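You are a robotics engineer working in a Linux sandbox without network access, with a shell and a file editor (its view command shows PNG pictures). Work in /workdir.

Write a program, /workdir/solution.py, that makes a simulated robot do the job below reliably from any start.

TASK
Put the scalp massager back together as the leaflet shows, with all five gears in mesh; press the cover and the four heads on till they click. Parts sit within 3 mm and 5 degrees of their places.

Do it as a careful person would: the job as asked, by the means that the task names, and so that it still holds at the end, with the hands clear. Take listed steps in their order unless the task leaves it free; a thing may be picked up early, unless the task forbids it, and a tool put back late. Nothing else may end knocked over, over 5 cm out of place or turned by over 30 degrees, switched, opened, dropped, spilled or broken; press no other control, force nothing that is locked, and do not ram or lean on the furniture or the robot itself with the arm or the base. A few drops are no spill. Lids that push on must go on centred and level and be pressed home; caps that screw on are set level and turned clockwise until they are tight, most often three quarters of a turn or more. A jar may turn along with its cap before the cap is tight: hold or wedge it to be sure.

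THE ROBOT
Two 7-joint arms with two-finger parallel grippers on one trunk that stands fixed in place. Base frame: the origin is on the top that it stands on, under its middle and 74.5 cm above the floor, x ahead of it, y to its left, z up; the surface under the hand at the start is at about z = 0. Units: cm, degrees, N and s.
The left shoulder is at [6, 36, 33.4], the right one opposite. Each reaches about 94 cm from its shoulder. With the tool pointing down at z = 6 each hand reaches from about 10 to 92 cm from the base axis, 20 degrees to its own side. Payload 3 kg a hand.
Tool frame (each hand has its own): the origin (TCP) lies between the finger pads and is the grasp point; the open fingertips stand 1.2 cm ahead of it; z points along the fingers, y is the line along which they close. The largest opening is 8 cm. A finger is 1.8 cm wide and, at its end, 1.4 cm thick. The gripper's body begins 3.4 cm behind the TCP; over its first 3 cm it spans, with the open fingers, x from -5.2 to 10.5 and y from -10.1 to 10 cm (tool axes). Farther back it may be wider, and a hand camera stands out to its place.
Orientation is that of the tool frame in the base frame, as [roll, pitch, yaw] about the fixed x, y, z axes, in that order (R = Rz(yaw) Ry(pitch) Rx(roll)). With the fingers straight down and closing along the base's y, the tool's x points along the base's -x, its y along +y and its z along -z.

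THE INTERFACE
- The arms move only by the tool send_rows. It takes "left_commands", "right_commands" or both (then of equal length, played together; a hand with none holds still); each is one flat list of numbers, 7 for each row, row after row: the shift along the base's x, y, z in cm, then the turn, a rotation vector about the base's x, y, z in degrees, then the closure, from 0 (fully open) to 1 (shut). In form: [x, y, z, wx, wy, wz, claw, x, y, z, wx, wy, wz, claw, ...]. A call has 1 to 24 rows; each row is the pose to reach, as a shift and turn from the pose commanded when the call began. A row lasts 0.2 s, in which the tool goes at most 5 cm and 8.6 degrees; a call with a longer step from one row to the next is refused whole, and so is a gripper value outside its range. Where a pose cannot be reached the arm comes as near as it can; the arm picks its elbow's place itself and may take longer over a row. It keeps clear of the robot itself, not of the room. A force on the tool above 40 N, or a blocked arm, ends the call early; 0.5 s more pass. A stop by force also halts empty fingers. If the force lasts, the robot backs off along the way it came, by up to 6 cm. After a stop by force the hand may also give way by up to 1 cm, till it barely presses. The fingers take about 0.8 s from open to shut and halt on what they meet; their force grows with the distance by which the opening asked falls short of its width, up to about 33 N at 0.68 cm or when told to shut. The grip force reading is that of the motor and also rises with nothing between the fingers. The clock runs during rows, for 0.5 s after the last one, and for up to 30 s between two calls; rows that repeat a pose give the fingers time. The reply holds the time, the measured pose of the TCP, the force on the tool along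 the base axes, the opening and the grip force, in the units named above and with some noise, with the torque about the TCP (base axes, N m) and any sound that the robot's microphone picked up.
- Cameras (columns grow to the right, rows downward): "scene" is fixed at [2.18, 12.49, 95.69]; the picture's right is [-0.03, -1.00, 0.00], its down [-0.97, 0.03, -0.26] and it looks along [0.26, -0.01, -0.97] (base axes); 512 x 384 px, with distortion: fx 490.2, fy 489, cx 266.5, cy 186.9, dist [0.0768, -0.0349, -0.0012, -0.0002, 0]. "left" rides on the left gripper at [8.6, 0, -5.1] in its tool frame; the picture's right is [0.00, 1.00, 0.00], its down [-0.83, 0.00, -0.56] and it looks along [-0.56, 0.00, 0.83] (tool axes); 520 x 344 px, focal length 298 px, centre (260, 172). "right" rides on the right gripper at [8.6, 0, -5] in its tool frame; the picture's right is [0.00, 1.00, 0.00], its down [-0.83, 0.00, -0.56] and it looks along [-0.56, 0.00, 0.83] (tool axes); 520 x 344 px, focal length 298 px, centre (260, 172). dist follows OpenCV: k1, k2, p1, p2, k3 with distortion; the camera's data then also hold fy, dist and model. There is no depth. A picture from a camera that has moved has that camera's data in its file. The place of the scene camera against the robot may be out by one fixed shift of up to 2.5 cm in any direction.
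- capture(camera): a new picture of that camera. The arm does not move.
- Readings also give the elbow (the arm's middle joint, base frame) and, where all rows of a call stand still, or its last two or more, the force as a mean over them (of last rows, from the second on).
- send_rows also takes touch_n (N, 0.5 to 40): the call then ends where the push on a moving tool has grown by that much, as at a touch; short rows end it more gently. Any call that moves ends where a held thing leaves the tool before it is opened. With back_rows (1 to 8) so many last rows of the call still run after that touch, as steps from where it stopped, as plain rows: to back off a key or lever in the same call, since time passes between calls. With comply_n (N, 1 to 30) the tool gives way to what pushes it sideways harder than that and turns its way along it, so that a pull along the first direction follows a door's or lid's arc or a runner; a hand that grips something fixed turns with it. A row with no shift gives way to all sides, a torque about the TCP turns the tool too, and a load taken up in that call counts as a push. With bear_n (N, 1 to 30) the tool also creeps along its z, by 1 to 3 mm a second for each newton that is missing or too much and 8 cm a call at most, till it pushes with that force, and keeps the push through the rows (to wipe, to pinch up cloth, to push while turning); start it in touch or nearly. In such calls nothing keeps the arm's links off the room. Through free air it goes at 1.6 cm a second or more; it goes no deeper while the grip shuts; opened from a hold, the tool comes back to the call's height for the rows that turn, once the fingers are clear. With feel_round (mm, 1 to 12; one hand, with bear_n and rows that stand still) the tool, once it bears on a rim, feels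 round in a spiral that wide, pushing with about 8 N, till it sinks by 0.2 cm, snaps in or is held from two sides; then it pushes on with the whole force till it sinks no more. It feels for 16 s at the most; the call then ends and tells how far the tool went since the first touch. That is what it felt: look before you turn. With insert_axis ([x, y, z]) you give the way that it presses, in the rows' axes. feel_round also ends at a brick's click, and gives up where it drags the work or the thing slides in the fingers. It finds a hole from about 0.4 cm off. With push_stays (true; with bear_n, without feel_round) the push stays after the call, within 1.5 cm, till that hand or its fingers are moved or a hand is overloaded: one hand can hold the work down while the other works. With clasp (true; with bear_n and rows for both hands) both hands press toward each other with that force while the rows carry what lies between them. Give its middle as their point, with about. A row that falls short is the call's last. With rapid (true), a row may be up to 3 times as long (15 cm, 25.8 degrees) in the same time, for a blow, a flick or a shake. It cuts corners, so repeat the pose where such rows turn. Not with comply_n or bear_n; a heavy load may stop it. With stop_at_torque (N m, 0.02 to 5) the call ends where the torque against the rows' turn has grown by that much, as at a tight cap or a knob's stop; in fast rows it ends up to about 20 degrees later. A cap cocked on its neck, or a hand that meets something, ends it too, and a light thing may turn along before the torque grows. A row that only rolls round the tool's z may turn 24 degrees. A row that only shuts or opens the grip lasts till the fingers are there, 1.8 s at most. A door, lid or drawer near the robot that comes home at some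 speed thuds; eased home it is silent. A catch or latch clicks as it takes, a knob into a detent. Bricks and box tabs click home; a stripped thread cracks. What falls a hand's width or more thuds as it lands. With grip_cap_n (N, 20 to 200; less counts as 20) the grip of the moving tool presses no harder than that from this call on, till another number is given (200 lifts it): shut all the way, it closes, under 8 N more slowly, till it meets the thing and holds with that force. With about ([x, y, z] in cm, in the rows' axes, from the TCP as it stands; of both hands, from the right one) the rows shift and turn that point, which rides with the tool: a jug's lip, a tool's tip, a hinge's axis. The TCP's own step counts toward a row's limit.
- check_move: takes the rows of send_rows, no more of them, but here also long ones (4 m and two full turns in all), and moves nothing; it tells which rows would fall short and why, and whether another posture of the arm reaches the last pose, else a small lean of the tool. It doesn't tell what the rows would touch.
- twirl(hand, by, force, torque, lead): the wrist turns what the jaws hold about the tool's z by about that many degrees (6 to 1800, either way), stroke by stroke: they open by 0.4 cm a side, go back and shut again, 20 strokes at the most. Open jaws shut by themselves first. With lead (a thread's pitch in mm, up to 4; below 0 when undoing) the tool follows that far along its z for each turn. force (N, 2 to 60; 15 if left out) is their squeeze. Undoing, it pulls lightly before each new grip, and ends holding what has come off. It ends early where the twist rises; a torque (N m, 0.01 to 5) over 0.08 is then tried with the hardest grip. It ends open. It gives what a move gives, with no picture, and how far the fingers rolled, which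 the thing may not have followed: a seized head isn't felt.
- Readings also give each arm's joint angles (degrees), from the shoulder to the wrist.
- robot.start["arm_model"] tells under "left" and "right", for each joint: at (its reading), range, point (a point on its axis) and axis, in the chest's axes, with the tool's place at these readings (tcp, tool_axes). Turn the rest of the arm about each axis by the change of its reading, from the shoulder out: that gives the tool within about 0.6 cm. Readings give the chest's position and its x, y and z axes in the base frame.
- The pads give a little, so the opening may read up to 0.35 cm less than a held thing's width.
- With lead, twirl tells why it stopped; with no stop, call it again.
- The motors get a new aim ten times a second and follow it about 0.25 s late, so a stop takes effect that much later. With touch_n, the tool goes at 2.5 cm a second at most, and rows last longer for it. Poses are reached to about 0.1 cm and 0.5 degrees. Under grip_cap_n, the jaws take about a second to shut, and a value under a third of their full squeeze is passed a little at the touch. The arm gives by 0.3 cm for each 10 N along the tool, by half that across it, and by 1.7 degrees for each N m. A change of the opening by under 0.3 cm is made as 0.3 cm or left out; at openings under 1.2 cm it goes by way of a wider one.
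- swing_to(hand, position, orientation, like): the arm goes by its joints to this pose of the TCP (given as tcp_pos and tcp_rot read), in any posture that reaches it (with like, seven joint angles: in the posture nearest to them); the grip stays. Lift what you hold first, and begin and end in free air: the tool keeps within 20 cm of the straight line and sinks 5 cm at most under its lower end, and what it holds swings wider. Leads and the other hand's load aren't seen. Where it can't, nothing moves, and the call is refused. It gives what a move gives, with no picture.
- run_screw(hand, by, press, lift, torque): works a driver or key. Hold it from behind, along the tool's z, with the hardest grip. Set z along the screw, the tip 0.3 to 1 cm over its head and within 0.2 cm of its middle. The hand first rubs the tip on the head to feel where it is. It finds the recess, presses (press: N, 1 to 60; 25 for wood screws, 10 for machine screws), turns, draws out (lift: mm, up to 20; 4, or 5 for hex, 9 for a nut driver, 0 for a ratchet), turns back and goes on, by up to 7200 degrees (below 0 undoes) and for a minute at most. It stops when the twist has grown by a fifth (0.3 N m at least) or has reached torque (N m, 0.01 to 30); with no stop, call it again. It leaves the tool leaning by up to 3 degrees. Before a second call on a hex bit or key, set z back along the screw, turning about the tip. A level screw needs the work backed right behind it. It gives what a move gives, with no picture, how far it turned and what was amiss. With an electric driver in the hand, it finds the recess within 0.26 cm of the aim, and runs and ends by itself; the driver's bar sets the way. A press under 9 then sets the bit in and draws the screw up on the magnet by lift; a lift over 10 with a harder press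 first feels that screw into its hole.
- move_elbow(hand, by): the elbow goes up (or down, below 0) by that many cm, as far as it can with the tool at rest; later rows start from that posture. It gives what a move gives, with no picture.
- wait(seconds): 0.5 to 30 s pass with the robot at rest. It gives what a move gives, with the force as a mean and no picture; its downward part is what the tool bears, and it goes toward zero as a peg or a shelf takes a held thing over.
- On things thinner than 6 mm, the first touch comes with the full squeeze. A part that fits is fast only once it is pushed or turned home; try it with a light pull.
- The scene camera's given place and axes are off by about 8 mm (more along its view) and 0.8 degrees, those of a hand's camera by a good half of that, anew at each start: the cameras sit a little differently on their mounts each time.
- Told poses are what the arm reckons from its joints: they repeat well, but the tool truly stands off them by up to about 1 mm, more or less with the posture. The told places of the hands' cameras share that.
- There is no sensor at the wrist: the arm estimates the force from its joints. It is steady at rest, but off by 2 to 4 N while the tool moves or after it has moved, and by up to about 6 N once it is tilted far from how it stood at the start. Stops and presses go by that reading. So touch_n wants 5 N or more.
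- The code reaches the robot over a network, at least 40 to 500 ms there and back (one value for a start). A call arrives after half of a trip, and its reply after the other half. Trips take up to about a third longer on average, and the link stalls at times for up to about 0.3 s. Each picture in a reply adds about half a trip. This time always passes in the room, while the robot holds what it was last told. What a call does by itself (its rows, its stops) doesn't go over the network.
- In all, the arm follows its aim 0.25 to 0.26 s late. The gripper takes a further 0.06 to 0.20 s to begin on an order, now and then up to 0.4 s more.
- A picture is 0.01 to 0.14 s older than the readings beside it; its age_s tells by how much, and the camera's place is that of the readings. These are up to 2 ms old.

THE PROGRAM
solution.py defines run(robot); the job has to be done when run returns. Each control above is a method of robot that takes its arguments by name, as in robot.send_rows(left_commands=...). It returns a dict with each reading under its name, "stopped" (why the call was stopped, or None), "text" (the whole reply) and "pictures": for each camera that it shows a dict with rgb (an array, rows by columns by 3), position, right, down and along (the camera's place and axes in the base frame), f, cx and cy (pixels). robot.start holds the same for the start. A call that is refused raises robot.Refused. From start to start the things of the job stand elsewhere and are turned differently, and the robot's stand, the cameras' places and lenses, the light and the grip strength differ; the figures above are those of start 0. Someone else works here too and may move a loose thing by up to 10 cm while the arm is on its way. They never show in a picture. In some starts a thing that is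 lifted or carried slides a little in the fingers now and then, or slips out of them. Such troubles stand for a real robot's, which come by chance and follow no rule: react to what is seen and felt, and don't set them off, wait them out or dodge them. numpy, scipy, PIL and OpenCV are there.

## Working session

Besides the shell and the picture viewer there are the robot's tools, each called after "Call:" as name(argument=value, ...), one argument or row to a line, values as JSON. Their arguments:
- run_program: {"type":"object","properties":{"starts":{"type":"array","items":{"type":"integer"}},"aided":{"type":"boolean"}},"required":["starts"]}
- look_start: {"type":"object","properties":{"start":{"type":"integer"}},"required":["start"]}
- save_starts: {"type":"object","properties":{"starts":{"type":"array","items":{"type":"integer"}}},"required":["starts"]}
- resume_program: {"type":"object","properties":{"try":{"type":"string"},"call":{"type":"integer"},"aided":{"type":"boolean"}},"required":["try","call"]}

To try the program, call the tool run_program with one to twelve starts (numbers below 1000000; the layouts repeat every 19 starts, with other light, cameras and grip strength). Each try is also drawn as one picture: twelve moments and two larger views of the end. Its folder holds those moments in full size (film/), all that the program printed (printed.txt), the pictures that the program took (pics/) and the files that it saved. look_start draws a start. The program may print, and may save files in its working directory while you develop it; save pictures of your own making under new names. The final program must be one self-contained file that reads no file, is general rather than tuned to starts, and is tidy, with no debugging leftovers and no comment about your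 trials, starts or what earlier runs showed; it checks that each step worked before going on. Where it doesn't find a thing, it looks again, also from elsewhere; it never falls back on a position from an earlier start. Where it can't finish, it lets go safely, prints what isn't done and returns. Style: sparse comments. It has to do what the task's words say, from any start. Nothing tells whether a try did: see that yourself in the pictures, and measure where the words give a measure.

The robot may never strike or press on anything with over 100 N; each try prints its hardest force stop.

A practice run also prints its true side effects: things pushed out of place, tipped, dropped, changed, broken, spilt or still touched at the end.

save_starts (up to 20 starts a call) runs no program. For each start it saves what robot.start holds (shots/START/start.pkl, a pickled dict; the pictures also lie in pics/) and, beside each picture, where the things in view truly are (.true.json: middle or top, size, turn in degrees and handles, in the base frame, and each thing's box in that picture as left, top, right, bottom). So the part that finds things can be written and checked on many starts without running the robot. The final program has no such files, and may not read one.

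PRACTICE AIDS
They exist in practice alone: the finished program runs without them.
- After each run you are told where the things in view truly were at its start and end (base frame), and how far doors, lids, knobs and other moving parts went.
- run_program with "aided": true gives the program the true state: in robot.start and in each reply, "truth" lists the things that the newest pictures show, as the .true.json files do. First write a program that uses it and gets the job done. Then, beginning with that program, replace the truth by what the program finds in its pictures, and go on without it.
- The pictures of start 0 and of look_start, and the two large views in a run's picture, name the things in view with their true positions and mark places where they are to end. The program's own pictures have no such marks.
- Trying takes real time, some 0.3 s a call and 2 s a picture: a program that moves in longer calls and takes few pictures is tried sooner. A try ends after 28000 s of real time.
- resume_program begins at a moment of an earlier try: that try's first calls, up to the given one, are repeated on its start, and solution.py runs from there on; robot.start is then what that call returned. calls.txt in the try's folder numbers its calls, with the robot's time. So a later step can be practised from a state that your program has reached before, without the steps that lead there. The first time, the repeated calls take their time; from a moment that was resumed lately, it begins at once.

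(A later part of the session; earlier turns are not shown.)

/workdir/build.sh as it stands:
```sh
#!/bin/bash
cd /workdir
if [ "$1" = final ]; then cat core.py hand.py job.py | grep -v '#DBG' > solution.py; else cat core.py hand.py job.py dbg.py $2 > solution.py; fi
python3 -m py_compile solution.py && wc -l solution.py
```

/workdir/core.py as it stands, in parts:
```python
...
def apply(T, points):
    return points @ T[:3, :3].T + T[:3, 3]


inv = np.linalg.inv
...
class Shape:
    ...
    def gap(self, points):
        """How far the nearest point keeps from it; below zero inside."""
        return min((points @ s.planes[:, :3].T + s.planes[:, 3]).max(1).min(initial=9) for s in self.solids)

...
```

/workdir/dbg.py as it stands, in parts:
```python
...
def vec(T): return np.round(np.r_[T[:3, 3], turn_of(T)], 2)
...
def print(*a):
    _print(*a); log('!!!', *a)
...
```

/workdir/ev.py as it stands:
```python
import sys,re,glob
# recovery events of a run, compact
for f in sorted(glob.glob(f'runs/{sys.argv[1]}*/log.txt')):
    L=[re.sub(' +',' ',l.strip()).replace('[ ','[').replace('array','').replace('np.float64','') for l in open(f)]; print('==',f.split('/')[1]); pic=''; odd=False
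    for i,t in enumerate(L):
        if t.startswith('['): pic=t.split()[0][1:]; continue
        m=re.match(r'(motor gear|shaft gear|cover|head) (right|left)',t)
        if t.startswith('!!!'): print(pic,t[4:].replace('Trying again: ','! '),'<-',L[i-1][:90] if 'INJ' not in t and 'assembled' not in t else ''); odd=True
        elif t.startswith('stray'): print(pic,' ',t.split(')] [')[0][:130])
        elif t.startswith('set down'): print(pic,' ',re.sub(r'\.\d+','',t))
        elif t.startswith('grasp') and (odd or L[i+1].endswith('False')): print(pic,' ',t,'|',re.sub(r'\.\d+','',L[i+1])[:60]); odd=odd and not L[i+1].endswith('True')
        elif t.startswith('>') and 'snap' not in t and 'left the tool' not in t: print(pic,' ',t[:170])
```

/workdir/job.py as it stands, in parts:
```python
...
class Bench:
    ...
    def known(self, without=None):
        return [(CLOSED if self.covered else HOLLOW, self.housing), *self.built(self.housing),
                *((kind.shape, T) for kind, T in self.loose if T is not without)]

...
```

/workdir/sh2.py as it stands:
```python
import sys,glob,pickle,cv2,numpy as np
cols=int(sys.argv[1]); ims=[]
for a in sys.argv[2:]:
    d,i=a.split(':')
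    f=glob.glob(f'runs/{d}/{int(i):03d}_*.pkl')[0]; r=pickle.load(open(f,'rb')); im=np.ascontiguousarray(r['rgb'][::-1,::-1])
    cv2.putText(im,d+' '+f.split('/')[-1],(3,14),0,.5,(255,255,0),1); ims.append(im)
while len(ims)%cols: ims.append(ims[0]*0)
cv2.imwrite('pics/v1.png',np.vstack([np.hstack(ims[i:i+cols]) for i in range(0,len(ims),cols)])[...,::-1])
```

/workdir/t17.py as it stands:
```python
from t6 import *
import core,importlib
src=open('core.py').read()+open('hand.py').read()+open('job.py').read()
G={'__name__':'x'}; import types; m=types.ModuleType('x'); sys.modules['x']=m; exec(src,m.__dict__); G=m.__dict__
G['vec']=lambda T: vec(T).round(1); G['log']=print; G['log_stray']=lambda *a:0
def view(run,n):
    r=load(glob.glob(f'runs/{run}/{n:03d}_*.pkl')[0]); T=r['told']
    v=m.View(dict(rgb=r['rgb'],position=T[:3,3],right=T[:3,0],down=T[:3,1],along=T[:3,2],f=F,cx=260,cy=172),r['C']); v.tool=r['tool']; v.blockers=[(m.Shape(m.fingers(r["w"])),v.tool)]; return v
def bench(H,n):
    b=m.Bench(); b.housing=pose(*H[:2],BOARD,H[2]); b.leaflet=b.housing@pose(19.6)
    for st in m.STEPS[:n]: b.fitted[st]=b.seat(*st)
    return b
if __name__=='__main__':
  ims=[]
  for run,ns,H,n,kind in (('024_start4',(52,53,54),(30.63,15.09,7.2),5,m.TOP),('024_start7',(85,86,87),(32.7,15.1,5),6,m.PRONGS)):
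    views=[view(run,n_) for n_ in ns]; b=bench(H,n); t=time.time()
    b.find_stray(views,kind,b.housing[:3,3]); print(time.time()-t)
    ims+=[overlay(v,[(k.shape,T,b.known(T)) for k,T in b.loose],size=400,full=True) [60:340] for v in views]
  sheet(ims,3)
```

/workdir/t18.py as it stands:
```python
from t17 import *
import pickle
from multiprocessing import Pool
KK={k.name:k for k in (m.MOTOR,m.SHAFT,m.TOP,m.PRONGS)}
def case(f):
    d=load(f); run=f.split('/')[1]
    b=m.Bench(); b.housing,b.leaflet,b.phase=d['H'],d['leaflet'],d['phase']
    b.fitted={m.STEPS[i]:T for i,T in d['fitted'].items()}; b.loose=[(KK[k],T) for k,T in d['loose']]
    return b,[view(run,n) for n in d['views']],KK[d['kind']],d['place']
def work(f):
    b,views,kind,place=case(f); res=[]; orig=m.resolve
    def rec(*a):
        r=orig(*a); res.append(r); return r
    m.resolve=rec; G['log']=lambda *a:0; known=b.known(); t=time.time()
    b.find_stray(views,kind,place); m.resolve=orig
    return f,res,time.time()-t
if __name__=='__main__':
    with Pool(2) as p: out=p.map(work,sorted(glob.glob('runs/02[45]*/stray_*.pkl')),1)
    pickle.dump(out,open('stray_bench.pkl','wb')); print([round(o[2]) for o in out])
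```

Call:
run_program(
  starts=[20,21,22,23,24,25,26,27,28,29],
)

```text
start 20: the program ran to its end; ended at 509 s after 304 calls; force stops 0; side effects: none; picture: runs/029_start20/film.png
truly, at the start (base frame, cm): scalp massager middle [35.2, 14.4, 3.6], turned -91.0 degrees; motor gear middle [29.4, 26.0, 1.7], turned -84.0 degrees; shaft gear middle [37.4, 26.9, 2.7], turned -91.0 degrees; shaft gear middle [37.5, 34.4, 2.7], turned -80.0 degrees; shaft gear middle [44.9, 26.8, 2.7], turned -69.0 degrees; shaft gear middle [45.0, 34.3, 2.7], turned -58.0 degrees; gear cover middle [45.5, -1.7, 1.8], turned -87.0 degrees; massage head middle [28.0, 2.0, 2.3], turned -91.0 degrees; massage head middle [27.9, -5.0, 2.3], turned -71.0 degrees; massage head middle [35.0, 1.9, 2.3], turned -51.0 degrees; massage head middle [34.9, -5.1, 2.3], turned -31.0 degrees; leaflet middle [64.1, 14.0, 14.2], turned -91.0 degrees; work board middle [47.7, 14.2, 0.5], turned -91.0 degrees
truly, at the end (base frame, cm): scalp massager middle [35.2, 14.6, 3.6], turned -91.0 degrees; motor gear middle [35.2, 14.6, 5.3], turned 71.0 degrees; shaft gear middle [37.5, 16.9, 6.3], turned -89.0 degrees; shaft gear middle [32.9, 12.4, 6.3], turned -87.0 degrees; shaft gear middle [32.9, 16.9, 6.3], turned -24.0 degrees; shaft gear middle [37.5, 12.3, 6.3], turned -58.0 degrees; gear cover middle [35.2, 14.6, 7.2], turned -91.0 degrees; massage head middle [32.9, 16.9, 8.4], turned 0.0 degrees; massage head middle [37.5, 12.3, 8.4], turned -92.0 degrees; massage head middle [37.5, 16.9, 8.4], turned -91.0 degrees; massage head middle [32.9, 12.4, 8.4], turned -2.0 degrees; work board middle [47.7, 14.3, 0.5], turned -91.0 degrees
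The massager is assembled.

start 21: the program ran to its end; ended at 477 s after 308 calls; force stops 0; side effects: none; picture: runs/029_start21/film.png
truly, at the start (base frame, cm): scalp massager middle [34.6, 14.9, 3.6], turned -90.0 degrees; motor gear middle [28.5, 26.4, 1.7], turned -83.0 degrees; shaft gear middle [36.5, 27.4, 2.7], turned -90.0 degrees; shaft gear middle [36.5, 34.9, 2.7], turned -79.0 degrees; shaft gear middle [44.0, 27.5, 2.7], turned -68.0 degrees; shaft gear middle [44.0, 35.0, 2.7], turned -57.0 degrees; gear cover middle [45.2, -1.0, 1.8], turned -86.0 degrees; massage head middle [27.7, 2.4, 2.3], turned -90.0 degrees; massage head middle [27.7, -4.6, 2.3], turned -70.0 degrees; massage head middle [34.7, 2.4, 2.3], turned -50.0 degrees; massage head middle [34.7, -4.6, 2.3], turned -30.0 degrees; leaflet middle [63.5, 15.1, 14.2], turned -90.0 degrees; work board middle [47.1, 15.0, 0.5], turned -90.0 degrees
truly, at the end (base frame, cm): scalp massager middle [34.8, 15.0, 3.6], turned -85.0 degrees; motor gear middle [34.9, 15.1, 5.3], turned 82.0 degrees; shaft gear middle [36.9, 17.5, 6.3], turned -87.0 degrees; shaft gear middle [32.7, 12.6, 6.3], turned -89.0 degrees; shaft gear middle [32.4, 17.2, 6.3], turned -27.0 degrees; shaft gear middle [37.3, 12.9, 6.3], turned -60.0 degrees; gear cover middle [34.8, 15.0, 7.2], turned -85.0 degrees; massage head middle [32.4, 17.2, 8.4], turned 4.0 degrees; massage head middle [37.3, 12.9, 8.4], turned -86.0 degrees; massage head middle [37.0, 17.6, 8.4], turned -86.0 degrees; massage head middle [32.7, 12.6, 8.4], turned 4.0 degrees; work board middle [47.1, 15.0, 0.5], turned -90.0 degrees
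The massager is assembled.

start 22: the program ran to its end; ended at 511 s after 305 calls; force stops 0; side effects: none; picture: runs/029_start22/film.png
truly, at the start (base frame, cm): scalp massager middle [34.6, 14.4, 3.6], turned -92.0 degrees; motor gear middle [29.0, 26.1, 1.7], turned -85.0 degrees; shaft gear middle [37.0, 26.9, 2.7], turned -92.0 degrees; shaft gear middle [37.3, 34.4, 2.7], turned -81.0 degrees; shaft gear middle [44.5, 26.6, 2.7], turned -70.0 degrees; shaft gear middle [44.8, 34.1, 2.7], turned -59.0 degrees; gear cover middle [44.6, -1.9, 1.8], turned -88.0 degrees; massage head middle [27.2, 2.2, 2.3], turned -92.0 degrees; massage head middle [27.0, -4.8, 2.3], turned -72.0 degrees; massage head middle [34.2, 1.9, 2.3], turned -52.0 degrees; massage head middle [34.0, -5.1, 2.3], turned -32.0 degrees; leaflet middle [63.5, 13.5, 14.2], turned -92.0 degrees; work board middle [47.1, 14.0, 0.5], turned -92.0 degrees
truly, at the end (base frame, cm): scalp massager middle [34.7, 14.6, 3.6], turned -92.0 degrees; motor gear middle [34.7, 14.6, 5.3], turned 73.0 degrees; shaft gear middle [37.1, 16.8, 6.3], turned -92.0 degrees; shaft gear middle [32.3, 12.4, 6.3], turned -91.0 degrees; shaft gear middle [32.5, 17.0, 6.3], turned -32.0 degrees; shaft gear middle [36.9, 12.2, 6.3], turned -63.0 degrees; gear cover middle [34.7, 14.6, 7.2], turned -92.0 degrees; massage head middle [32.5, 17.0, 8.4], turned -2.0 degrees; massage head middle [36.9, 12.2, 8.4], turned -93.0 degrees; massage head middle [37.1, 16.8, 8.4], turned -92.0 degrees; massage head middle [32.3, 12.4, 8.4], turned -2.0 degrees; work board middle [47.1, 14.1, 0.5], turned -92.0 degrees
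The massager is assembled.

start 23: the program ran to its end; ended at 526 s after 304 calls; force stops 0; side effects: none; picture: runs/029_start23/film.png
truly, at the start (base frame, cm): scalp massager middle [30.6, 15.0, 3.6], turned -83.0 degrees; motor gear middle [23.2, 25.6, 1.7], turned -76.0 degrees; shaft gear middle [31.0, 27.6, 2.7], turned -83.0 degrees; shaft gear middle [30.1, 35.1, 2.7], turned -72.0 degrees; shaft gear middle [38.5, 28.6, 2.7], turned -61.0 degrees; shaft gear middle [37.5, 36.0, 2.7], turned -50.0 degrees; gear cover middle [43.1, 0.4, 1.8], turned -79.0 degrees; massage head middle [25.3, 1.7, 2.3], turned -83.0 degrees; massage head middle [26.2, -5.3, 2.3], turned -63.0 degrees; massage head middle [32.2, 2.6, 2.3], turned -43.0 degrees; massage head middle [33.1, -4.4, 2.3], turned -23.0 degrees; leaflet middle [59.3, 18.6, 14.2], turned -83.0 degrees; work board middle [43.0, 16.6, 0.5], turned -83.0 degrees
truly, at the end (base frame, cm): scalp massager middle [30.8, 15.1, 3.6], turned -81.0 degrees; shaft gear middle [28.1, 17.0, 6.3], turned -82.0 degrees; shaft gear middle [33.4, 13.2, 6.3], turned -53.0 degrees; gear cover middle [30.8, 15.1, 7.2], turned -81.0 degrees; massage head middle [28.1, 17.0, 8.4], turned 9.0 degrees; massage head middle [33.4, 13.2, 8.4], turned -82.0 degrees; massage head middle [32.7, 17.8, 8.4], turned -80.0 degrees; massage head middle [28.9, 12.5, 8.4], turned 10.0 degrees; work board middle [43.0, 16.6, 0.5], turned -83.0 degrees; leaflet middle [59.3, 18.6, 14.2], turned -83.0 degrees
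Trying again: the shaft gear is not where it was.
The massager is assembled.

start 24: the program ran to its end; ended at 502 s after 349 calls; force stops 0; side effects: none; picture: runs/029_start24/film.png
truly, at the start (base frame, cm): scalp massager middle [34.7, 14.4, 3.6], turned -91.0 degrees; motor gear middle [28.8, 26.0, 1.7], turned -84.0 degrees; shaft gear middle [36.8, 26.9, 2.7], turned -91.0 degrees; shaft gear middle [37.0, 34.4, 2.7], turned -80.0 degrees; shaft gear middle [44.3, 26.8, 2.7], turned -69.0 degrees; shaft gear middle [44.5, 34.3, 2.7], turned -58.0 degrees; gear cover middle [44.9, -1.7, 1.8], turned -87.0 degrees; massage head middle [27.5, 2.0, 2.3], turned -91.0 degrees; massage head middle [27.4, -5.0, 2.3], turned -71.0 degrees; massage head middle [34.5, 1.9, 2.3], turned -51.0 degrees; massage head middle [34.4, -5.1, 2.3], turned -31.0 degrees; leaflet middle [63.5, 14.0, 14.2], turned -91.0 degrees; work board middle [47.2, 14.2, 0.5], turned -91.0 degrees
truly, at the end (base frame, cm): scalp massager middle [34.7, 14.6, 3.6], turned -91.0 degrees; motor gear middle [34.7, 14.6, 5.3], turned 73.0 degrees; shaft gear middle [37.1, 16.8, 6.3], turned -91.0 degrees; shaft gear middle [32.4, 12.4, 6.3], turned -87.0 degrees; shaft gear middle [32.5, 17.0, 6.3], turned -29.0 degrees; shaft gear middle [37.0, 12.2, 6.3], turned -58.0 degrees; gear cover middle [34.7, 14.6, 7.2], turned -91.0 degrees; massage head middle [32.5, 17.0, 8.4], turned -2.0 degrees; massage head middle [37.0, 12.2, 8.4], turned -91.0 degrees; massage head middle [37.1, 16.8, 8.4], turned -91.0 degrees; massage head middle [32.4, 12.4, 8.4], turned -1.0 degrees; work board middle [47.2, 14.2, 0.5], turned -91.0 degrees
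Trying again: the shaft gear slipped out of the fingers.
The massager is assembled.

start 25: the program ran to its end; ended at 421 s after 272 calls; force stops 0; side effects: none; picture: runs/029_start25/film.png
truly, at the start (base frame, cm): scalp massager middle [32.2, 15.2, 3.6], turned -84.0 degrees; motor gear middle [25.0, 26.0, 1.7], turned -77.0 degrees; shaft gear middle [32.9, 27.8, 2.7], turned -84.0 degrees; shaft gear middle [32.1, 35.3, 2.7], turned -73.0 degrees; shaft gear middle [40.3, 28.6, 2.7], turned -62.0 degrees; shaft gear middle [39.6, 36.0, 2.7], turned -51.0 degrees; gear cover middle [44.2, 0.3, 1.8], turned -80.0 degrees; massage head middle [26.5, 2.0, 2.3], turned -84.0 degrees; massage head middle [27.2, -5.0, 2.3], turned -64.0 degrees; massage head middle [33.4, 2.7, 2.3], turned -44.0 degrees; massage head middle [34.1, -4.2, 2.3], turned -24.0 degrees; leaflet middle [60.9, 18.1, 14.2], turned -84.0 degrees; work board middle [44.6, 16.4, 0.5], turned -84.0 degrees
truly, at the end (base frame, cm): scalp massager middle [32.2, 15.3, 3.6], turned -85.0 degrees; gear cover middle [32.2, 15.3, 7.2], turned -85.0 degrees; massage head middle [29.8, 17.4, 8.4], turned 5.0 degrees; massage head middle [34.7, 13.2, 8.4], turned -85.0 degrees; massage head middle [34.3, 17.8, 8.4], turned -85.0 degrees; massage head middle [30.1, 12.8, 8.4], turned 5.0 degrees; work board middle [44.6, 16.4, 0.5], turned -84.0 degrees; leaflet middle [60.9, 18.1, 14.2], turned -84.0 degrees
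The massager is assembled.

start 26: the program ran to its end; ended at 437 s after 293 calls; force stops 0; side effects: none; picture: runs/029_start26/film.png
truly, at the start (base frame, cm): scalp massager middle [32.6, 15.0, 3.6], turned -88.0 degrees; motor gear middle [26.1, 26.3, 1.7], turned -81.0 degrees; shaft gear middle [34.1, 27.6, 2.7], turned -88.0 degrees; shaft gear middle [33.8, 35.1, 2.7], turned -77.0 degrees; shaft gear middle [41.6, 27.9, 2.7], turned -66.0 degrees; shaft gear middle [41.3, 35.4, 2.7], turned -55.0 degrees; gear cover middle [43.8, -0.5, 1.8], turned -84.0 degrees; massage head middle [26.1, 2.2, 2.3], turned -88.0 degrees; massage head middle [26.4, -4.7, 2.3], turned -68.0 degrees; massage head middle [33.1, 2.5, 2.3], turned -48.0 degrees; massage head middle [33.4, -4.5, 2.3], turned -28.0 degrees; leaflet middle [61.4, 16.2, 14.2], turned -88.0 degrees; work board middle [45.1, 15.6, 0.5], turned -88.0 degrees
truly, at the end (base frame, cm): scalp massager middle [32.7, 15.0, 3.6], turned -89.0 degrees; shaft gear middle [30.4, 17.3, 6.3], turned -27.0 degrees; shaft gear middle [35.1, 12.7, 6.3], turned -56.0 degrees; gear cover middle [32.7, 15.0, 7.2], turned -90.0 degrees; massage head middle [30.4, 17.3, 8.4], turned 0.0 degrees; massage head middle [35.1, 12.7, 8.4], turned -90.0 degrees; massage head middle [35.0, 17.3, 8.4], turned -90.0 degrees; massage head middle [30.5, 12.7, 8.4], turned 0.0 degrees; work board middle [45.1, 15.6, 0.5], turned -88.0 degrees; leaflet middle [61.4, 16.2, 14.2], turned -88.0 degrees
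Trying again: the cover slipped out of the fingers.
The massager is assembled.

start 27: the program ran to its end; ended at 566 s after 310 calls; force stops 0; side effects: none; picture: runs/029_start27/film.png
truly, at the start (base frame, cm): scalp massager middle [34.3, 14.3, 3.6], turned -91.0 degrees; motor gear middle [28.4, 25.9, 1.7], turned -84.0 degrees; shaft gear middle [36.4, 26.8, 2.7], turned -91.0 degrees; shaft gear middle [36.5, 34.3, 2.7], turned -80.0 degrees; shaft gear middle [43.9, 26.7, 2.7], turned -69.0 degrees; shaft gear middle [44.0, 34.2, 2.7], turned -58.0 degrees; gear cover middle [44.5, -1.8, 1.8], turned -87.0 degrees; massage head middle [27.1, 1.9, 2.3], turned -91.0 degrees; massage head middle [27.0, -5.1, 2.3], turned -71.0 degrees; massage head middle [34.1, 1.8, 2.3], turned -51.0 degrees; massage head middle [34.0, -5.2, 2.3], turned -31.0 degrees; leaflet middle [63.1, 13.9, 14.2], turned -91.0 degrees; work board middle [46.8, 14.2, 0.5], turned -91.0 degrees
truly, at the end (base frame, cm): scalp massager middle [34.5, 14.5, 3.6], turned -90.0 degrees; motor gear middle [34.5, 14.5, 5.3], turned 76.0 degrees; shaft gear middle [36.8, 16.8, 6.3], turned -92.0 degrees; shaft gear middle [32.2, 12.3, 6.3], turned -93.0 degrees; shaft gear middle [32.2, 16.9, 6.3], turned -32.0 degrees; shaft gear middle [36.8, 12.2, 6.3], turned -64.0 degrees; gear cover middle [34.5, 14.5, 7.2], turned -90.0 degrees; massage head middle [32.2, 16.8, 8.4], turned -1.0 degrees; massage head middle [36.8, 12.2, 8.4], turned -91.0 degrees; massage head middle [36.8, 16.8, 8.4], turned -90.0 degrees; massage head middle [32.2, 12.3, 8.4], turned 0.0 degrees; work board middle [46.8, 14.2, 0.5], turned -91.0 degrees
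The massager is assembled.

start 28: the program ran to its end; ended at 427 s after 281 calls; force stops 0; side effects: none; picture: runs/029_start28/film.png
truly, at the start (base frame, cm): scalp massager middle [31.4, 15.2, 3.6], turned -84.0 degrees; motor gear middle [24.3, 26.0, 1.7], turned -77.0 degrees; shaft gear middle [32.2, 27.8, 2.7], turned -84.0 degrees; shaft gear middle [31.4, 35.3, 2.7], turned -73.0 degrees; shaft gear middle [39.6, 28.6, 2.7], turned -62.0 degrees; shaft gear middle [38.9, 36.0, 2.7], turned -51.0 degrees; gear cover middle [43.4, 0.3, 1.8], turned -80.0 degrees; massage head middle [25.7, 2.1, 2.3], turned -84.0 degrees; massage head middle [26.4, -4.9, 2.3], turned -64.0 degrees; massage head middle [32.6, 2.7, 2.3], turned -44.0 degrees; massage head middle [33.3, -4.2, 2.3], turned -24.0 degrees; leaflet middle [60.1, 18.0, 14.2], turned -84.0 degrees; work board middle [43.8, 16.4, 0.5], turned -84.0 degrees
truly, at the end (base frame, cm): scalp massager middle [31.6, 15.4, 3.6], turned -84.0 degrees; gear cover middle [31.6, 15.4, 7.2], turned -84.0 degrees; massage head middle [29.1, 17.5, 8.4], turned 6.0 degrees; massage head middle [34.1, 13.4, 8.4], turned -84.0 degrees; massage head middle [33.6, 18.0, 8.4], turned -84.0 degrees; massage head middle [29.5, 12.9, 8.4], turned 8.0 degrees; work board middle [43.9, 16.4, 0.5], turned -84.0 degrees; leaflet middle [60.1, 18.0, 14.2], turned -84.0 degrees
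The massager is assembled.

start 29: the program ran to its end; ended at 449 s after 293 calls; force stops 0; side effects: none; picture: runs/029_start29/film.png
truly, at the start (base frame, cm): scalp massager middle [32.4, 14.5, 3.6], turned -87.0 degrees; motor gear middle [25.9, 25.7, 1.7], turned -80.0 degrees; shaft gear middle [33.8, 27.1, 2.7], turned -87.0 degrees; shaft gear middle [33.5, 34.6, 2.7], turned -76.0 degrees; shaft gear middle [41.3, 27.5, 2.7], turned -65.0 degrees; shaft gear middle [40.9, 34.9, 2.7], turned -54.0 degrees; gear cover middle [43.7, -1.0, 1.8], turned -83.0 degrees; massage head middle [26.1, 1.7, 2.3], turned -87.0 degrees; massage head middle [26.4, -5.3, 2.3], turned -67.0 degrees; massage head middle [33.1, 2.0, 2.3], turned -47.0 degrees; massage head middle [33.4, -5.0, 2.3], turned -27.0 degrees; leaflet middle [61.3, 15.9, 14.2], turned -87.0 degrees; work board middle [44.9, 15.1, 0.5], turned -87.0 degrees
truly, at the end (base frame, cm): scalp massager middle [32.5, 14.9, 3.6], turned -87.0 degrees; shaft gear middle [30.1, 17.1, 6.3], turned -27.0 degrees; shaft gear middle [34.9, 12.7, 6.3], turned -55.0 degrees; gear cover middle [32.5, 14.9, 7.2], turned -88.0 degrees; massage head middle [30.1, 17.1, 8.4], turned 2.0 degrees; massage head middle [34.9, 12.7, 8.4], turned -87.0 degrees; massage head middle [34.7, 17.3, 8.4], turned -88.0 degrees; massage head middle [30.4, 12.5, 8.4], turned 4.0 degrees; work board middle [44.9, 15.1, 0.5], turned -87.0 degrees; leaflet middle [61.3, 15.9, 14.2], turned -87.0 degrees
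Trying again: the shaft gear is not where it was.
The massager is assembled.
```

```bash
cd /workdir && python3 ev.py 029 | cut -c1-170 | grep -v 'tier 0.6'; ls runs/029_start20 | grep -v pkl
```

```text
== 029_start20
75 The massager is assembled. <- 
== 029_start21
75 The massager is assembled. <- 
== 029_start22
75 The massager is assembled. <- 
== 029_start23
19 ! the shaft gear is not where it was. <- found [38.74 28.95 0.95 0. 0. 9.57] 0.03 moved [0.33 0.35 -0. -0. 0. 10.29]
25   grasp right 16 1 gap 0.67 cost -1.31 w 1.3 yaw 154 lean 0 tier 0.08 | shaft gear right [31 25 0 0. -0. -10] True
79 The massager is assembled. <- 
== 029_start24
36 ! the shaft gear slipped out of the fingers. <- > left 177.7 at [44.43 34.23 9.59] for [44.5 34.18 12.48] w 0.0 ['stopped in row 4 (left h
40   grasp left 35 1 gap 4.68 cost -1.99 w 1.3 yaw -52 lean 0 tier 0.08 | shaft gear left [44 34 0 -0. -0. -1] True
83 The massager is assembled. <- 
== 029_start25
72 The massager is assembled. <- 
== 029_start26
41 ! the cover slipped out of the fingers. <- > right 197.4 at [43.67 -0.48 11.75] for [43.66 -0.47 11.8 ] w 0.0 ['stopped in row 7 (rig
45   grasp right 5 1 gap 2.09 cost -1.99 w 1.88 yaw 7 lean 0 tier 0.08 | cover right [43 -0 0 0. 0. 6] True
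79 The massager is assembled. <- 
== 029_start27
78 The massager is assembled. <- 
== 029_start28
74 The massager is assembled. <- 
== 029_start29
26 ! the shaft gear is not where it was. <- found [33.77 34.61 0.95 0. -0. -21.23] 0.01 moved [0.29 0.04 0. -0. -0. -4.72]
30   grasp right 36 1 gap 3.05 cost -1.97 w 1.3 yaw 64 lean 0 tier 0.08 | shaft gear right [27 31 0 0. -0. -10] True
79 The massager is assembled. <- 
calls.txt
film
film.png
log.txt
pics
printed.txt
solution.py
```

```bash
cd /workdir && echo "SEED=4; GROUPS=[[0,1,2],[3,4],[5],[6,7],[8,9]]; STOP=99; MODE='near'" > cfg.py; cat cfg.py inj.py > x.py; ./build.sh dev x.py
```

```text
1453 solution.py
```

Call:
run_program(
  starts=[30,31,32,33],
)

```text
start 30: the program ran to its end; ended at 343 s after 262 calls; force stops 0; side effects: none; picture: runs/030_start30/film.png
truly, at the start (base frame, cm): scalp massager middle [32.3, 14.4, 3.6], turned -85.0 degrees; motor gear middle [25.4, 25.3, 1.7], turned -78.0 degrees; shaft gear middle [33.2, 27.0, 2.7], turned -85.0 degrees; shaft gear middle [32.6, 34.5, 2.7], turned -74.0 degrees; shaft gear middle [40.7, 27.7, 2.7], turned -63.0 degrees; shaft gear middle [40.0, 35.2, 2.7], turned -52.0 degrees; gear cover middle [44.2, -0.6, 1.8], turned -81.0 degrees; massage head middle [26.5, 1.4, 2.3], turned -85.0 degrees; massage head middle [27.1, -5.6, 2.3], turned -65.0 degrees; massage head middle [33.4, 2.0, 2.3], turned -45.0 degrees; massage head middle [34.1, -5.0, 2.3], turned -25.0 degrees; leaflet middle [61.1, 17.0, 14.2], turned -85.0 degrees; work board middle [44.8, 15.5, 0.5], turned -85.0 degrees
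truly, at the end (base frame, cm): scalp massager middle [32.3, 14.4, 3.6], turned -85.0 degrees; motor gear middle [28.1, 20.8, 1.7], turned 81.0 degrees; shaft gear middle [33.2, 27.0, 2.7], turned -85.0 degrees; shaft gear middle [32.6, 34.5, 2.7], turned -74.0 degrees; shaft gear middle [40.7, 27.7, 2.7], turned -63.0 degrees; shaft gear middle [40.0, 35.2, 2.7], turned -52.0 degrees; gear cover middle [44.2, -0.6, 1.8], turned -81.0 degrees; massage head middle [26.5, 1.4, 2.3], turned -85.0 degrees; massage head middle [27.1, -5.6, 2.3], turned -65.0 degrees; massage head middle [33.4, 2.0, 2.3], turned -45.0 degrees; massage head middle [34.1, -5.0, 2.3], turned -25.0 degrees; work board middle [44.8, 15.5, 0.5], turned -85.0 degrees; leaflet middle [61.1, 17.0, 14.2], turned -85.0 degrees
Trying again: INJECTED motor gear 0 at 6.7.
Trying again: the motor gear is not where it was.
Trying again: the motor gear is not where it was.
Trying again: the motor gear is not where it was.
Trying again: the motor gear is not where it was.
Trying again: the motor gear is not where it was.
Trying again: the motor gear is not where it was.
Trying again: the motor gear is not where it was.
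Trying again: the motor gear is not where it was.
Trying again: the motor gear is not where it was.
Not in place: motor gear, shaft gear, shaft gear, shaft gear, shaft gear, cover, head, head, head, head

start 31: the program ran to its end; ended at 1069 s after 626 calls; force stops 0; side effects: none; picture: runs/030_start31/film.png
truly, at the start (base frame, cm): scalp massager middle [35.8, 14.3, 3.6], turned -90.0 degrees; motor gear middle [29.7, 25.8, 1.7], turned -83.0 degrees; shaft gear middle [37.7, 26.8, 2.7], turned -90.0 degrees; shaft gear middle [37.7, 34.3, 2.7], turned -79.0 degrees; shaft gear middle [45.2, 26.9, 2.7], turned -68.0 degrees; shaft gear middle [45.2, 34.4, 2.7], turned -57.0 degrees; gear cover middle [46.3, -1.6, 1.8], turned -86.0 degrees; massage head middle [28.8, 1.8, 2.3], turned -90.0 degrees; massage head middle [28.9, -5.2, 2.3], turned -70.0 degrees; massage head middle [35.8, 1.8, 2.3], turned -50.0 degrees; massage head middle [35.9, -5.2, 2.3], turned -30.0 degrees; leaflet middle [64.7, 14.4, 14.2], turned -90.0 degrees; work board middle [48.3, 14.4, 0.5], turned -90.0 degrees
truly, at the end (base frame, cm): scalp massager middle [35.9, 14.5, 3.6], turned -89.0 degrees; motor gear middle [35.9, 14.6, 5.3], turned 75.0 degrees; shaft gear middle [38.1, 16.9, 6.3], turned -87.0 degrees; shaft gear middle [33.6, 12.2, 6.3], turned -114.0 degrees; shaft gear middle [33.5, 16.8, 6.3], turned -29.0 degrees; shaft gear middle [38.2, 12.3, 6.3], turned -56.0 degrees; gear cover middle [35.9, 14.5, 7.2], turned 1.0 degrees; massage head middle [33.5, 16.8, 8.4], turned -4.0 degrees; massage head middle [38.2, 12.3, 8.4], turned -89.0 degrees; massage head middle [38.1, 16.9, 8.4], turned -88.0 degrees; massage head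 middle [33.6, 12.2, 8.4], turned 1.0 degrees; work board middle [48.3, 14.4, 0.5], turned -90.0 degrees
Trying again: INJECTED shaft gear 2 at 1.7.
Trying again: INJECTED shaft gear 3 at 6.5.
Trying again: INJECTED cover 5 at 5.0.
Trying again: INJECTED head 7 at 5.7.
Trying again: INJECTED head 8 at 0.0.
The massager is assembled.

start 32: the program ran to its end; ended at 1174 s after 815 calls; force stops 0; side effects: none; picture: runs/030_start32/film.png
truly, at the start (base frame, cm): scalp massager middle [34.1, 14.9, 3.6], turned -88.0 degrees; motor gear middle [27.8, 26.2, 1.7], turned -81.0 degrees; shaft gear middle [35.7, 27.5, 2.7], turned -88.0 degrees; shaft gear middle [35.5, 35.0, 2.7], turned -77.0 degrees; shaft gear middle [43.2, 27.7, 2.7], turned -66.0 degrees; shaft gear middle [43.0, 35.2, 2.7], turned -55.0 degrees; gear cover middle [45.2, -0.7, 1.8], turned -84.0 degrees; massage head middle [27.6, 2.2, 2.3], turned -88.0 degrees; massage head middle [27.8, -4.8, 2.3], turned -68.0 degrees; massage head middle [34.6, 2.4, 2.3], turned -48.0 degrees; massage head middle [34.8, -4.6, 2.3], turned -28.0 degrees; leaflet middle [63.0, 15.9, 14.2], turned -88.0 degrees; work board middle [46.6, 15.3, 0.5], turned -88.0 degrees
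truly, at the end (base frame, cm): scalp massager middle [34.3, 15.0, 3.6], turned -90.0 degrees; shaft gear middle [32.1, 12.7, 6.3], turned 176.0 degrees; shaft gear middle [36.6, 12.7, 6.3], turned -61.0 degrees; gear cover middle [34.3, 15.0, 7.2], turned -90.0 degrees; massage head middle [36.6, 17.3, 8.4], turned -90.0 degrees; massage head middle [36.6, 12.7, 8.4], turned -90.0 degrees; massage head middle [32.0, 17.3, 8.4], turned -180.0 degrees; massage head middle [32.1, 12.7, 8.4], turned -180.0 degrees; work board middle [46.6, 15.3, 0.5], turned -88.0 degrees
Trying again: INJECTED shaft gear 1 at 0.0.
Trying again: INJECTED shaft gear 3 at 0.0.
Trying again: INJECTED cover 5 at 0.4.
Trying again: INJECTED head 6 at 6.8.
Trying again: INJECTED head 8 at 2.1.
The massager is assembled.

start 33: the program ran to its end; ended at 1270 s after 963 calls; force stops 0; side effects: none; picture: runs/030_start33/film.png
truly, at the start (base frame, cm): scalp massager middle [35.0, 14.7, 3.6], turned -89.0 degrees; motor gear middle [28.8, 26.1, 1.7], turned -82.0 degrees; shaft gear middle [36.8, 27.2, 2.7], turned -89.0 degrees; shaft gear middle [36.7, 34.7, 2.7], turned -78.0 degrees; shaft gear middle [44.3, 27.3, 2.7], turned -67.0 degrees; shaft gear middle [44.2, 34.8, 2.7], turned -56.0 degrees; gear cover middle [45.7, -1.2, 1.8], turned -85.0 degrees; massage head middle [28.1, 2.1, 2.3], turned -89.0 degrees; massage head middle [28.2, -4.9, 2.3], turned -69.0 degrees; massage head middle [35.1, 2.2, 2.3], turned -49.0 degrees; massage head middle [35.2, -4.8, 2.3], turned -29.0 degrees; leaflet middle [63.8, 15.0, 14.2], turned -89.0 degrees; work board middle [47.5, 14.8, 0.5], turned -89.0 degrees
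truly, at the end (base frame, cm): scalp massager middle [34.9, 14.8, 3.6], turned -91.0 degrees; motor gear middle [34.9, 14.8, 5.3], turned 74.0 degrees; shaft gear middle [37.2, 17.1, 6.3], turned -88.0 degrees; shaft gear middle [32.5, 12.6, 6.3], turned -149.0 degrees; shaft gear middle [32.6, 17.2, 6.3], turned -29.0 degrees; shaft gear middle [37.2, 12.5, 6.3], turned -62.0 degrees; gear cover middle [34.9, 14.8, 7.2], turned -1.0 degrees; massage head middle [37.2, 17.1, 8.4], turned -91.0 degrees; massage head middle [37.1, 12.5, 8.4], turned -92.0 degrees; massage head middle [32.6, 17.2, 8.4], turned -1.0 degrees; massage head middle [32.5, 12.6, 8.4], turned -2.0 degrees; work board middle [47.5, 14.8, 0.5], turned -89.0 degrees
Trying again: INJECTED shaft gear 1 at 0.0.
Trying again: INJECTED shaft gear 3 at 1.5.
Trying again: INJECTED cover 5 at 4.6.
Trying again: INJECTED head 6 at 6.1.
Trying again: INJECTED head 8 at 3.5.
The massager is assembled.
```

```bash
cd /workdir && python3 ev.py 030 | cut -c1-140 | grep -v 'tier 0.6' | grep -v ' True$' | grep -v 'stray.*(-\?0\.[01][0-9]*)$'
```

```text
== 030_start30
8 ! INJECTED motor gear 0 at 6.7. <- 
16 ! the motor gear is not where it was. <- found [28.16 20.7 0.95 -0. -0. -27.76] 0.0 moved [0. 0. 0. 0. 0. -15.]
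24 ! the motor gear is not where it was. <- found [28.13 20.7 0.95 0. -0. -26.39] 0.0 moved [0. 0. 0. -0. -0. -15.]
32 ! the motor gear is not where it was. <- found [28.19 20.71 0.95 -0. -0. -23.74] 0.0 moved [0. 0. 0. 0. -0. -15.]
40 ! the motor gear is not where it was. <- found [28.17 20.72 0.95 -0. -0. -24.13] 0.0 moved [0. 0. 0. 0. 0. -15.]
48 ! the motor gear is not where it was. <- found [28.17 20.7 0.95 -0. -0. -24.55] 0.0 moved [0. 0. 0. -0. -0. -15.]
56 ! the motor gear is not where it was. <- found [28.2 20.69 0.95 -0. -0. -24.44] 0.0 moved [0. 0. 0. 0. -0. -15.]
64 ! the motor gear is not where it was. <- found [28.18 20.73 0.95 -0. -0. -24.01] 0.0 moved [0. -0. 0. -0. 0. -15.]
72 ! the motor gear is not where it was. <- found [28.18 20.72 0.95 -0. -0. -23.88] 0.0 moved [-0. -0. 0. 0. 0. -15.]
80 ! the motor gear is not where it was. <- found [28.12 20.74 0.95 -0. -0. -25.45] 0.0 moved [0. -0. 0. 0. 0. -15.]
80 Not in place: motor gear, shaft gear, shaft gear, shaft gear, shaft gear, cover, head, head, head, head <- !!! Trying again: the motor ge
== 030_start31
20 ! INJECTED shaft gear 2 at 1.7. <- 
26   stray shaft gear [(([36.3 , 19.33, 6.21, -0.26, -0.24, 63.32]), 0, (0.42)
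26   grasp right 2091 1 gap 1.31 cost -1.49 w 1.3 yaw 143 lean 0 tier 0.25 | shaft gear right [36 19 6 -0 -0 63] False
28   set down [30 26. 1. -0. -0. 69] tilt 0 lean 0 yaw 150 w 1
41 ! INJECTED shaft gear 3 at 6.5. <- 
47   stray shaft gear [(([35.21, 20.6 , 2.75, -83.98, 94.97, 61.2 ]), 116, (0.32)
47   grasp right 27 2 gap 1.07 cost -0.52 w 1.3 yaw 92 lean 26 tier 0.25 | shaft gear right [35 20 2 -83 94 61 ] False
49   set down [33 29 2 -24 51 63] tilt 54 lean 36 yaw 60 w 1
77 ! INJECTED cover 5 at 5.0. <- 
83   stray cover [(([38.05, 8.6 , 5.28, 40.35, 48.05, -73.41]), 58, (0.7)
83   grasp right 78 1 gap 0.7 cost -1.3 w 1.88 yaw 99 lean 10 tier 0.25 | cover right [38 8 5 40 48 -73] False
85   > right 557.0 at [38.36 7.19 6.53] for [38.21 7.36 5.97] w 3.0 []
85   set down [42. 34. 1. -0. 0. 29] tilt 0 lean 48 yaw 210 w 1
104 ! INJECTED head 7 at 5.7. <- 
110   stray head [(([31.49, 11.38, 6.58, -0.19, 0.5 , -0.67]), 1, (0.47)
110   grasp right 1139 1 gap 1.1 cost -1.19 w 2.62 yaw 19 lean 1 tier 0.25 | head right [31 11 6 -0 0 -0] False
112   set down [37 31. 1. 0. 0. 10] tilt 0 lean 0 yaw 30 w 2
122 ! INJECTED head 8 at 0.0. <- 
128   stray head [(([33.62, 12.67, 7.83, -49.83, 65.44, 60.24]), 78, (0.49)
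128   grasp right 21 1 gap 0.13 cost 0.52 w 2.62 yaw 68 lean 21 tier 0.08 | head right [33 12 7 -49 65 60] False
130   set down [35 -2 2 -14 40 78] tilt 40 lean 32 yaw 60 w 2
151 The massager is assembled. <- 
== 030_start32
14 ! INJECTED shaft gear 1 at 0.0. <- 
29 ! INJECTED shaft gear 3 at 0.0. <- 
35   stray shaft gear [(([31.83, 12.65, 5.23, 14.64, 27.14, -126.45]), 25, (0.47)
35   grasp right 471 1 gap 4.38 cost -1.43 w 0.8 yaw 91 lean 2 tier 0.25 | shaft gear right [31 12 5 14 27 -126] False
37   set down [32 31 1. -0. -0. 140] tilt 0 lean 24 yaw 0 w 0
63 ! INJECTED cover 5 at 0.4. <- 
69   stray cover [(([35.46, 12.92, 8. , 0.47, -0.01, 0.03]), 0, (0.88)
69   grasp right 620 1 gap 1.15 cost -1.39 w 1.88 yaw -20 lean 6 tier 0.25 | cover right [35 12 8. 0 -0 0] False
71   set down [39. 35. 1. 0. 0. 19] tilt 0 lean 6 yaw 0 w 1
84 ! INJECTED head 6 at 6.8. <- 
90   stray head [(([35.49, 9.65, 2.07, 70.76, 70.45, -66.71]), 92, (0.46)
90   grasp left 3 1 gap 0.5 cost -0.86 w 2.62 yaw -89 lean 32 tier 0.25 | head left [35 9 2 70 70 -66] False
92   set down [32 31 2 28 17 -118] tilt 28 lean 32 yaw -120 w 2
109 ! INJECTED head 8 at 2.1. <- 
115   stray head [(([32.56, 5.7 , 3.64, -2.73, -179.88, 2.99]), 178, (0.64)
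115   grasp right 206 1 gap 2.04 cost -0.39 w 2.62 yaw 98 lean 28 tier 0.08 | head right [32 5 3 -2 -179 2] False
117   set down [36 -1 3 -94 -80 60] tilt 114 lean 36 yaw 0 w 1
126   stray head [(([36.98, -1.11, 2.06, 120.75, -8.12, -126.71]), 87, (0.55)
126   grasp right 27 1 gap 1.87 cost -1.28 w 2.62 yaw -1 lean 13 tier 0.25 | head right [36 -1 2 120 -8 -126] False
128   > right 923.9 at [36.18 -1.25 2.96] for [36.19 -1.23 2.95] w 4.61 []
128   set down [38 31. 2 113 -24 -114] tilt 90 lean 0 yaw 0 w 1
137   stray head [(([38.42, 30.27, 2.01, -120.66, -11.12, 122.92]), 89, (0.53)
137   grasp right 6 1 gap 1.0 cost -1.14 w 2.62 yaw 1 lean 14 tier 0.25 | head right [38 30 2 -120 -11 122] False
139   set down [35 -1 1 -57 -10 149] tilt 42 lean 36 yaw 0 w 1
160 The massager is assembled. <- 
== 030_start33
14 ! INJECTED shaft gear 1 at 0.0. <- 
29 ! INJECTED shaft gear 3 at 1.5. <- 
35   stray shaft gear [(([32.81, 13.97, 6.17, -111.79, -22.92, 132.48]), 81, (0.39)
35   grasp right 6 1 gap 0.57 cost -0.01 w 0.65 yaw 98 lean 10 tier 0.25 | shaft gear right [32 13 6 -111 -22 132] False
37   set down [37 30 2 -56 25 98] tilt 54 lean 36 yaw 30 w 0
65 ! INJECTED cover 5 at 4.6. <- 
83   stray cover [(([34.85, 14.25, 7.58, 3.1 , 165.79, -9.75]), 165, (0.3)
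86   stray cover [(([36.17, 14.37, 8.32, -0.35, -179.27, -1.5 ]), 179, (0.38)
92   stray cover [(([36.21, 12.47, 9.01, -167.65, 1.65, -4.39]), 167, (0.59)
92   grasp right 60 1 gap 0.4 cost 0.72 w 1.88 yaw 98 lean 5 tier 0.08 | cover right [36 12 9 -167 1 -4] False
94   > right 777.3 at [36. 12.54 9.83] for [36.31 12.55 7.56] w 2.6 []
94   set down [41 32 3 -98 -138 28] tilt 159 lean 8 yaw 210 w 1
112 ! INJECTED head 6 at 6.1. <- 
121   stray head [(([38.4 , 14.66, 7.84, -33.39, 107.56, 107.84]), 90, (0.56)
121   grasp right 4 1 gap 0.28 cost -0.29 w 2.62 yaw 94 lean 33 tier 0.25 | head right [38 14 7 -33 107 107] False
123   set down [37 30 2 -25 30 156] tilt 28 lean 32 yaw 120 w 1
139 ! INJECTED head 8 at 3.5. <- 
155 The massager is assembled. <- 
```

```bash
cd /workdir && export OMP_NUM_THREADS=1 OPENBLAS_NUM_THREADS=1; ls runs/030_start33/stray_0[6-9]*; grep -n 'stray cover\|housing' runs/030_start33/log.txt | sed -n '/stray cover/p' | cut -c1-200; python3 sh2.py 3 030_start30:14 030_start30:15 030_start30:16 030_start33:69 030_start33:70 030_start33:71
```

```text
runs/030_start33/stray_071_4_69.pkl
runs/030_start33/stray_074_4_72.pkl
runs/030_start33/stray_077_4_75.pkl
runs/030_start33/stray_080_4_78.pkl
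runs/030_start33/stray_083_4_81.pkl
runs/030_start33/stray_086_4_84.pkl
runs/030_start33/stray_089_4_87.pkl
runs/030_start33/stray_092_4_90.pkl
277:   stray cover [(array([ 34.59,  14.31,   6.85, -15.38, -19.59,   6.85]), 25, np.float64(0.13))] [(np.float64(0.13), 5), (np.float64(0.11), 4), (np.float64(0.07), 2)]
281:   stray cover [(array([ 34.45,  14.44,   6.58, -15.77,  -9.82,  11.63]), 19, np.float64(0.13))] [(np.float64(0.13), 5), (np.float64(0.08), 3), (np.float64(0.06), 2)]
285:   stray cover [(array([ 34.21,  14.63,   6.56,  -5.78, -14.95, -14.39]), 16, np.float64(0.11))] [(np.float64(0.11), 4), (np.float64(0.06), 2), (np.float64(0.05), 2)]
289:   stray cover [(array([ 34.33,  14.63,   6.28,  -8.26, -11.81, -14.99]), 14, np.float64(0.15))] [(np.float64(0.15), 5), (np.float64(0.08), 2), (np.float64(0.04), 1)]
293:   stray cover [(array([ 34.85,  14.25,   7.58,   3.1 , 165.79,  -9.75]), 165, np.float64(0.3))] [(np.float64(0.3), 8), (np.float64(0.19), 6), (np.float64(0.13), 4)]
297:   stray cover [(array([  36.17,   14.37,    8.32,   -0.35, -179.27,   -1.5 ]), 179, np.float64(0.38))] [(np.float64(0.38), 9), (np.float64(0.23), 6), (np.float64(0.19), 5)]
301:   stray cover [(array([  33.4 ,   14.51,    7.92,   19.08, -176.02,  -18.81]), 168, np.float64(0.15))] [(np.float64(0.15), 3), (np.float64(0.14), 2), (np.float64(0.07), 1)]
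305:   stray cover [(array([  36.21,   12.47,    9.01, -167.65,    1.65,   -4.39]), 167, np.float64(0.59))] [(np.float64(0.59), 12), (np.float64(0.5), 11), (np.float64(0.4), 8)]
```

View /workdir/pics/v1.png

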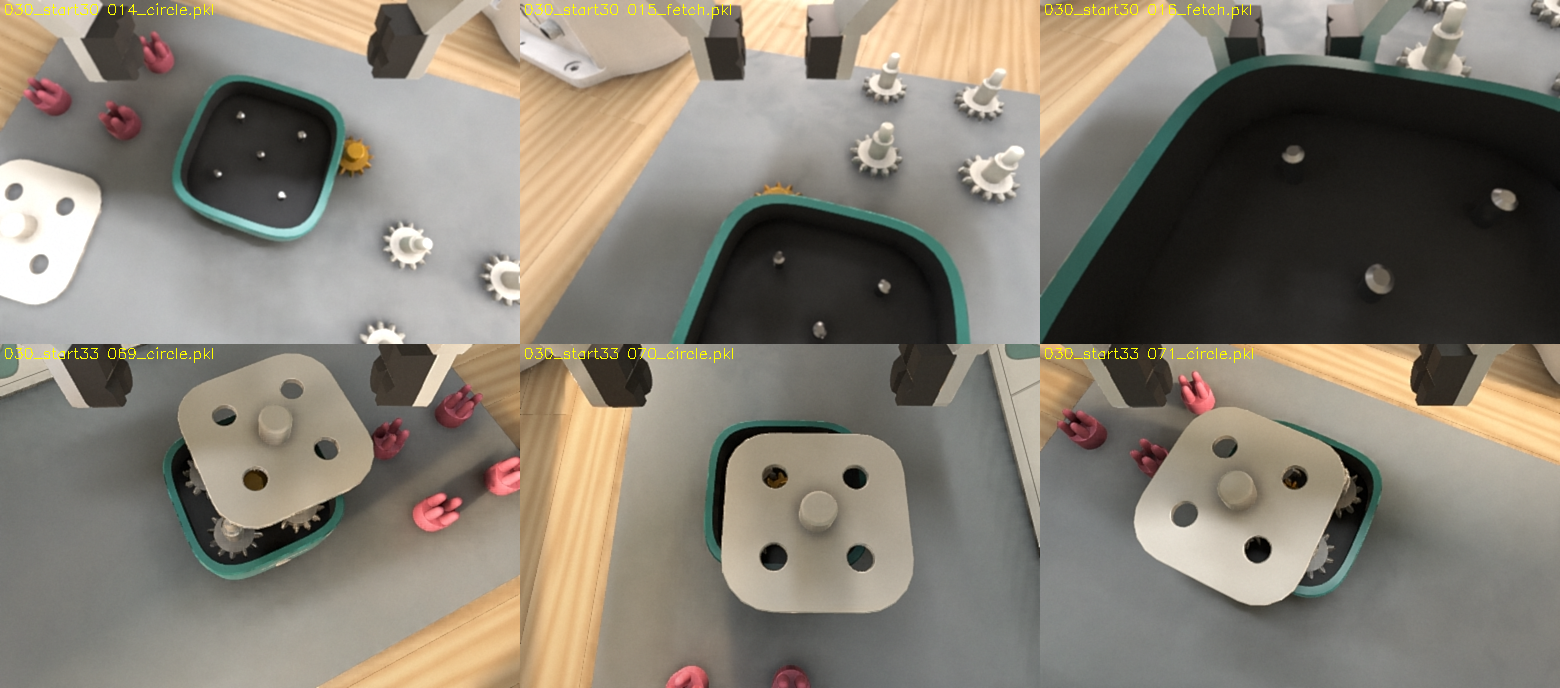

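```bash
cd /workdir && export OMP_NUM_THREADS=1 OPENBLAS_NUM_THREADS=1; sed -n '262,277p' runs/030_start33/log.txt | cut -c1-200; cat > t23.py <<'E'
from t18 import *
f=sys.argv[1]; b,views,kind,place=case(f); known=b.known(); print(vec(b.housing))
_,res,t=work(f)
for r in sorted(res,key=lambda r:-r[2])[:6]:
    T=r[0]; pts=m.apply(T,np.vstack(kind.shape.clouds)); cores=m.apply(T,np.array([s.middle for s in kind.shape.solids if s.radius>.6]))
    print(vec(T).round(2),round(r[1],2),[round(float(s.gap(m.apply(m.inv(P),pts))),2) for s,P in known[:6]],[round(float(s.gap(m.apply(m.inv(P),cores))),2) for s,P in known[:6]])
E
python3 t23.py runs/030_start33/stray_071_4_69.pkl
```

```text
survey [34.04 14.65  0.95  0.    0.   -0.17] leaflet [54.28 14.94  0.95  0.    0.    0.75] [('h', 27.9, 2.1), ('h', 28.0, -4.8), ('h', 35.0, -4.7), ('h', 34.9, 2.2)]
  [68 lookouts t=395.8]
      part cover [40.9 10.2] 0.25 1 False
      part cover [30.8 -2.9] 0.12 1 False
      part cover [32.7 25.3] -0.01 1 False
survey [34.04 14.65  0.95  0.    0.   -0.17] leaflet [54.28 14.94  0.95  0.    0.    0.75] [('h', 27.9, 2.1), ('h', 28.0, -4.8), ('h', 35.0, -4.7), ('h', 34.9, 2.2)]
  [69 circle t=398.9]
  [70 circle t=403.4]
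  [71 circle t=407.9]
      part cover [37.4  8. ] 0.07 3 False
      part cover [21.5  4.3] 0.03 3 False
      part cover [54.8 24.2] 0.02 3 False
      part cover [49.6 17.9] 0.06 3 False
      part cover [17.1 25.3] 0.0 3 False
      part cover [22.2 12.5] -0.01 3 False
   stray cover [(array([ 34.59,  14.31,   6.85, -15.38, -19.59,   6.85]), 25, np.float64(0.13))] [(np.float64(0.13), 5), (np.float64(0.11), 4), (np.float64(0.07), 2)]
[34.045 14.647  0.95   0.     0.    -0.175]
[ 37.4    8.96   2.15 126.02   0.12   8.02] 0.2 [0.36, 4.86, 5.89, 5.43, 3.06, 2.46] [0.78, 5.29, 5.84, 7.14, 4.88, 2.42]
[ 34.59  14.31   6.85 -15.38 -19.59   6.85] 0.13 [-0.0, 0.64, 1.31, 0.06, 0.85, 1.4] [2.77, 0.89, 1.87, 2.45, 2.07, 1.87]
[ 34.29  14.42   6.17 -13.81 -18.04 -16.89] 0.14 [-0.35, 0.03, 1.11, 0.45, 1.12, 1.5] [2.09, 0.21, 1.86, 2.07, 1.93, 1.62]
[40.4   9.    3.2  63.   60.57 10.05] 0.14 [1.79, 5.94, 5.48, 8.46, 6.26, 3.26] [1.72, 5.91, 6.45, 9.0, 6.88, 3.48]
[ 37.05   8.75   1.53 139.69  -3.11 -16.77] 0.19 [0.05, 3.58, 4.64, 4.1, 2.95, 2.75] [0.86, 5.32, 6.35, 7.34, 5.09, 3.07]
[ 34.44  14.15   6.61 -13.05 -17.68   9.96] 0.12 [-0.15, 0.45, 1.26, 0.2, 1.04, 1.21] [2.53, 0.65, 2.04, 2.48, 1.86, 1.63]
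```

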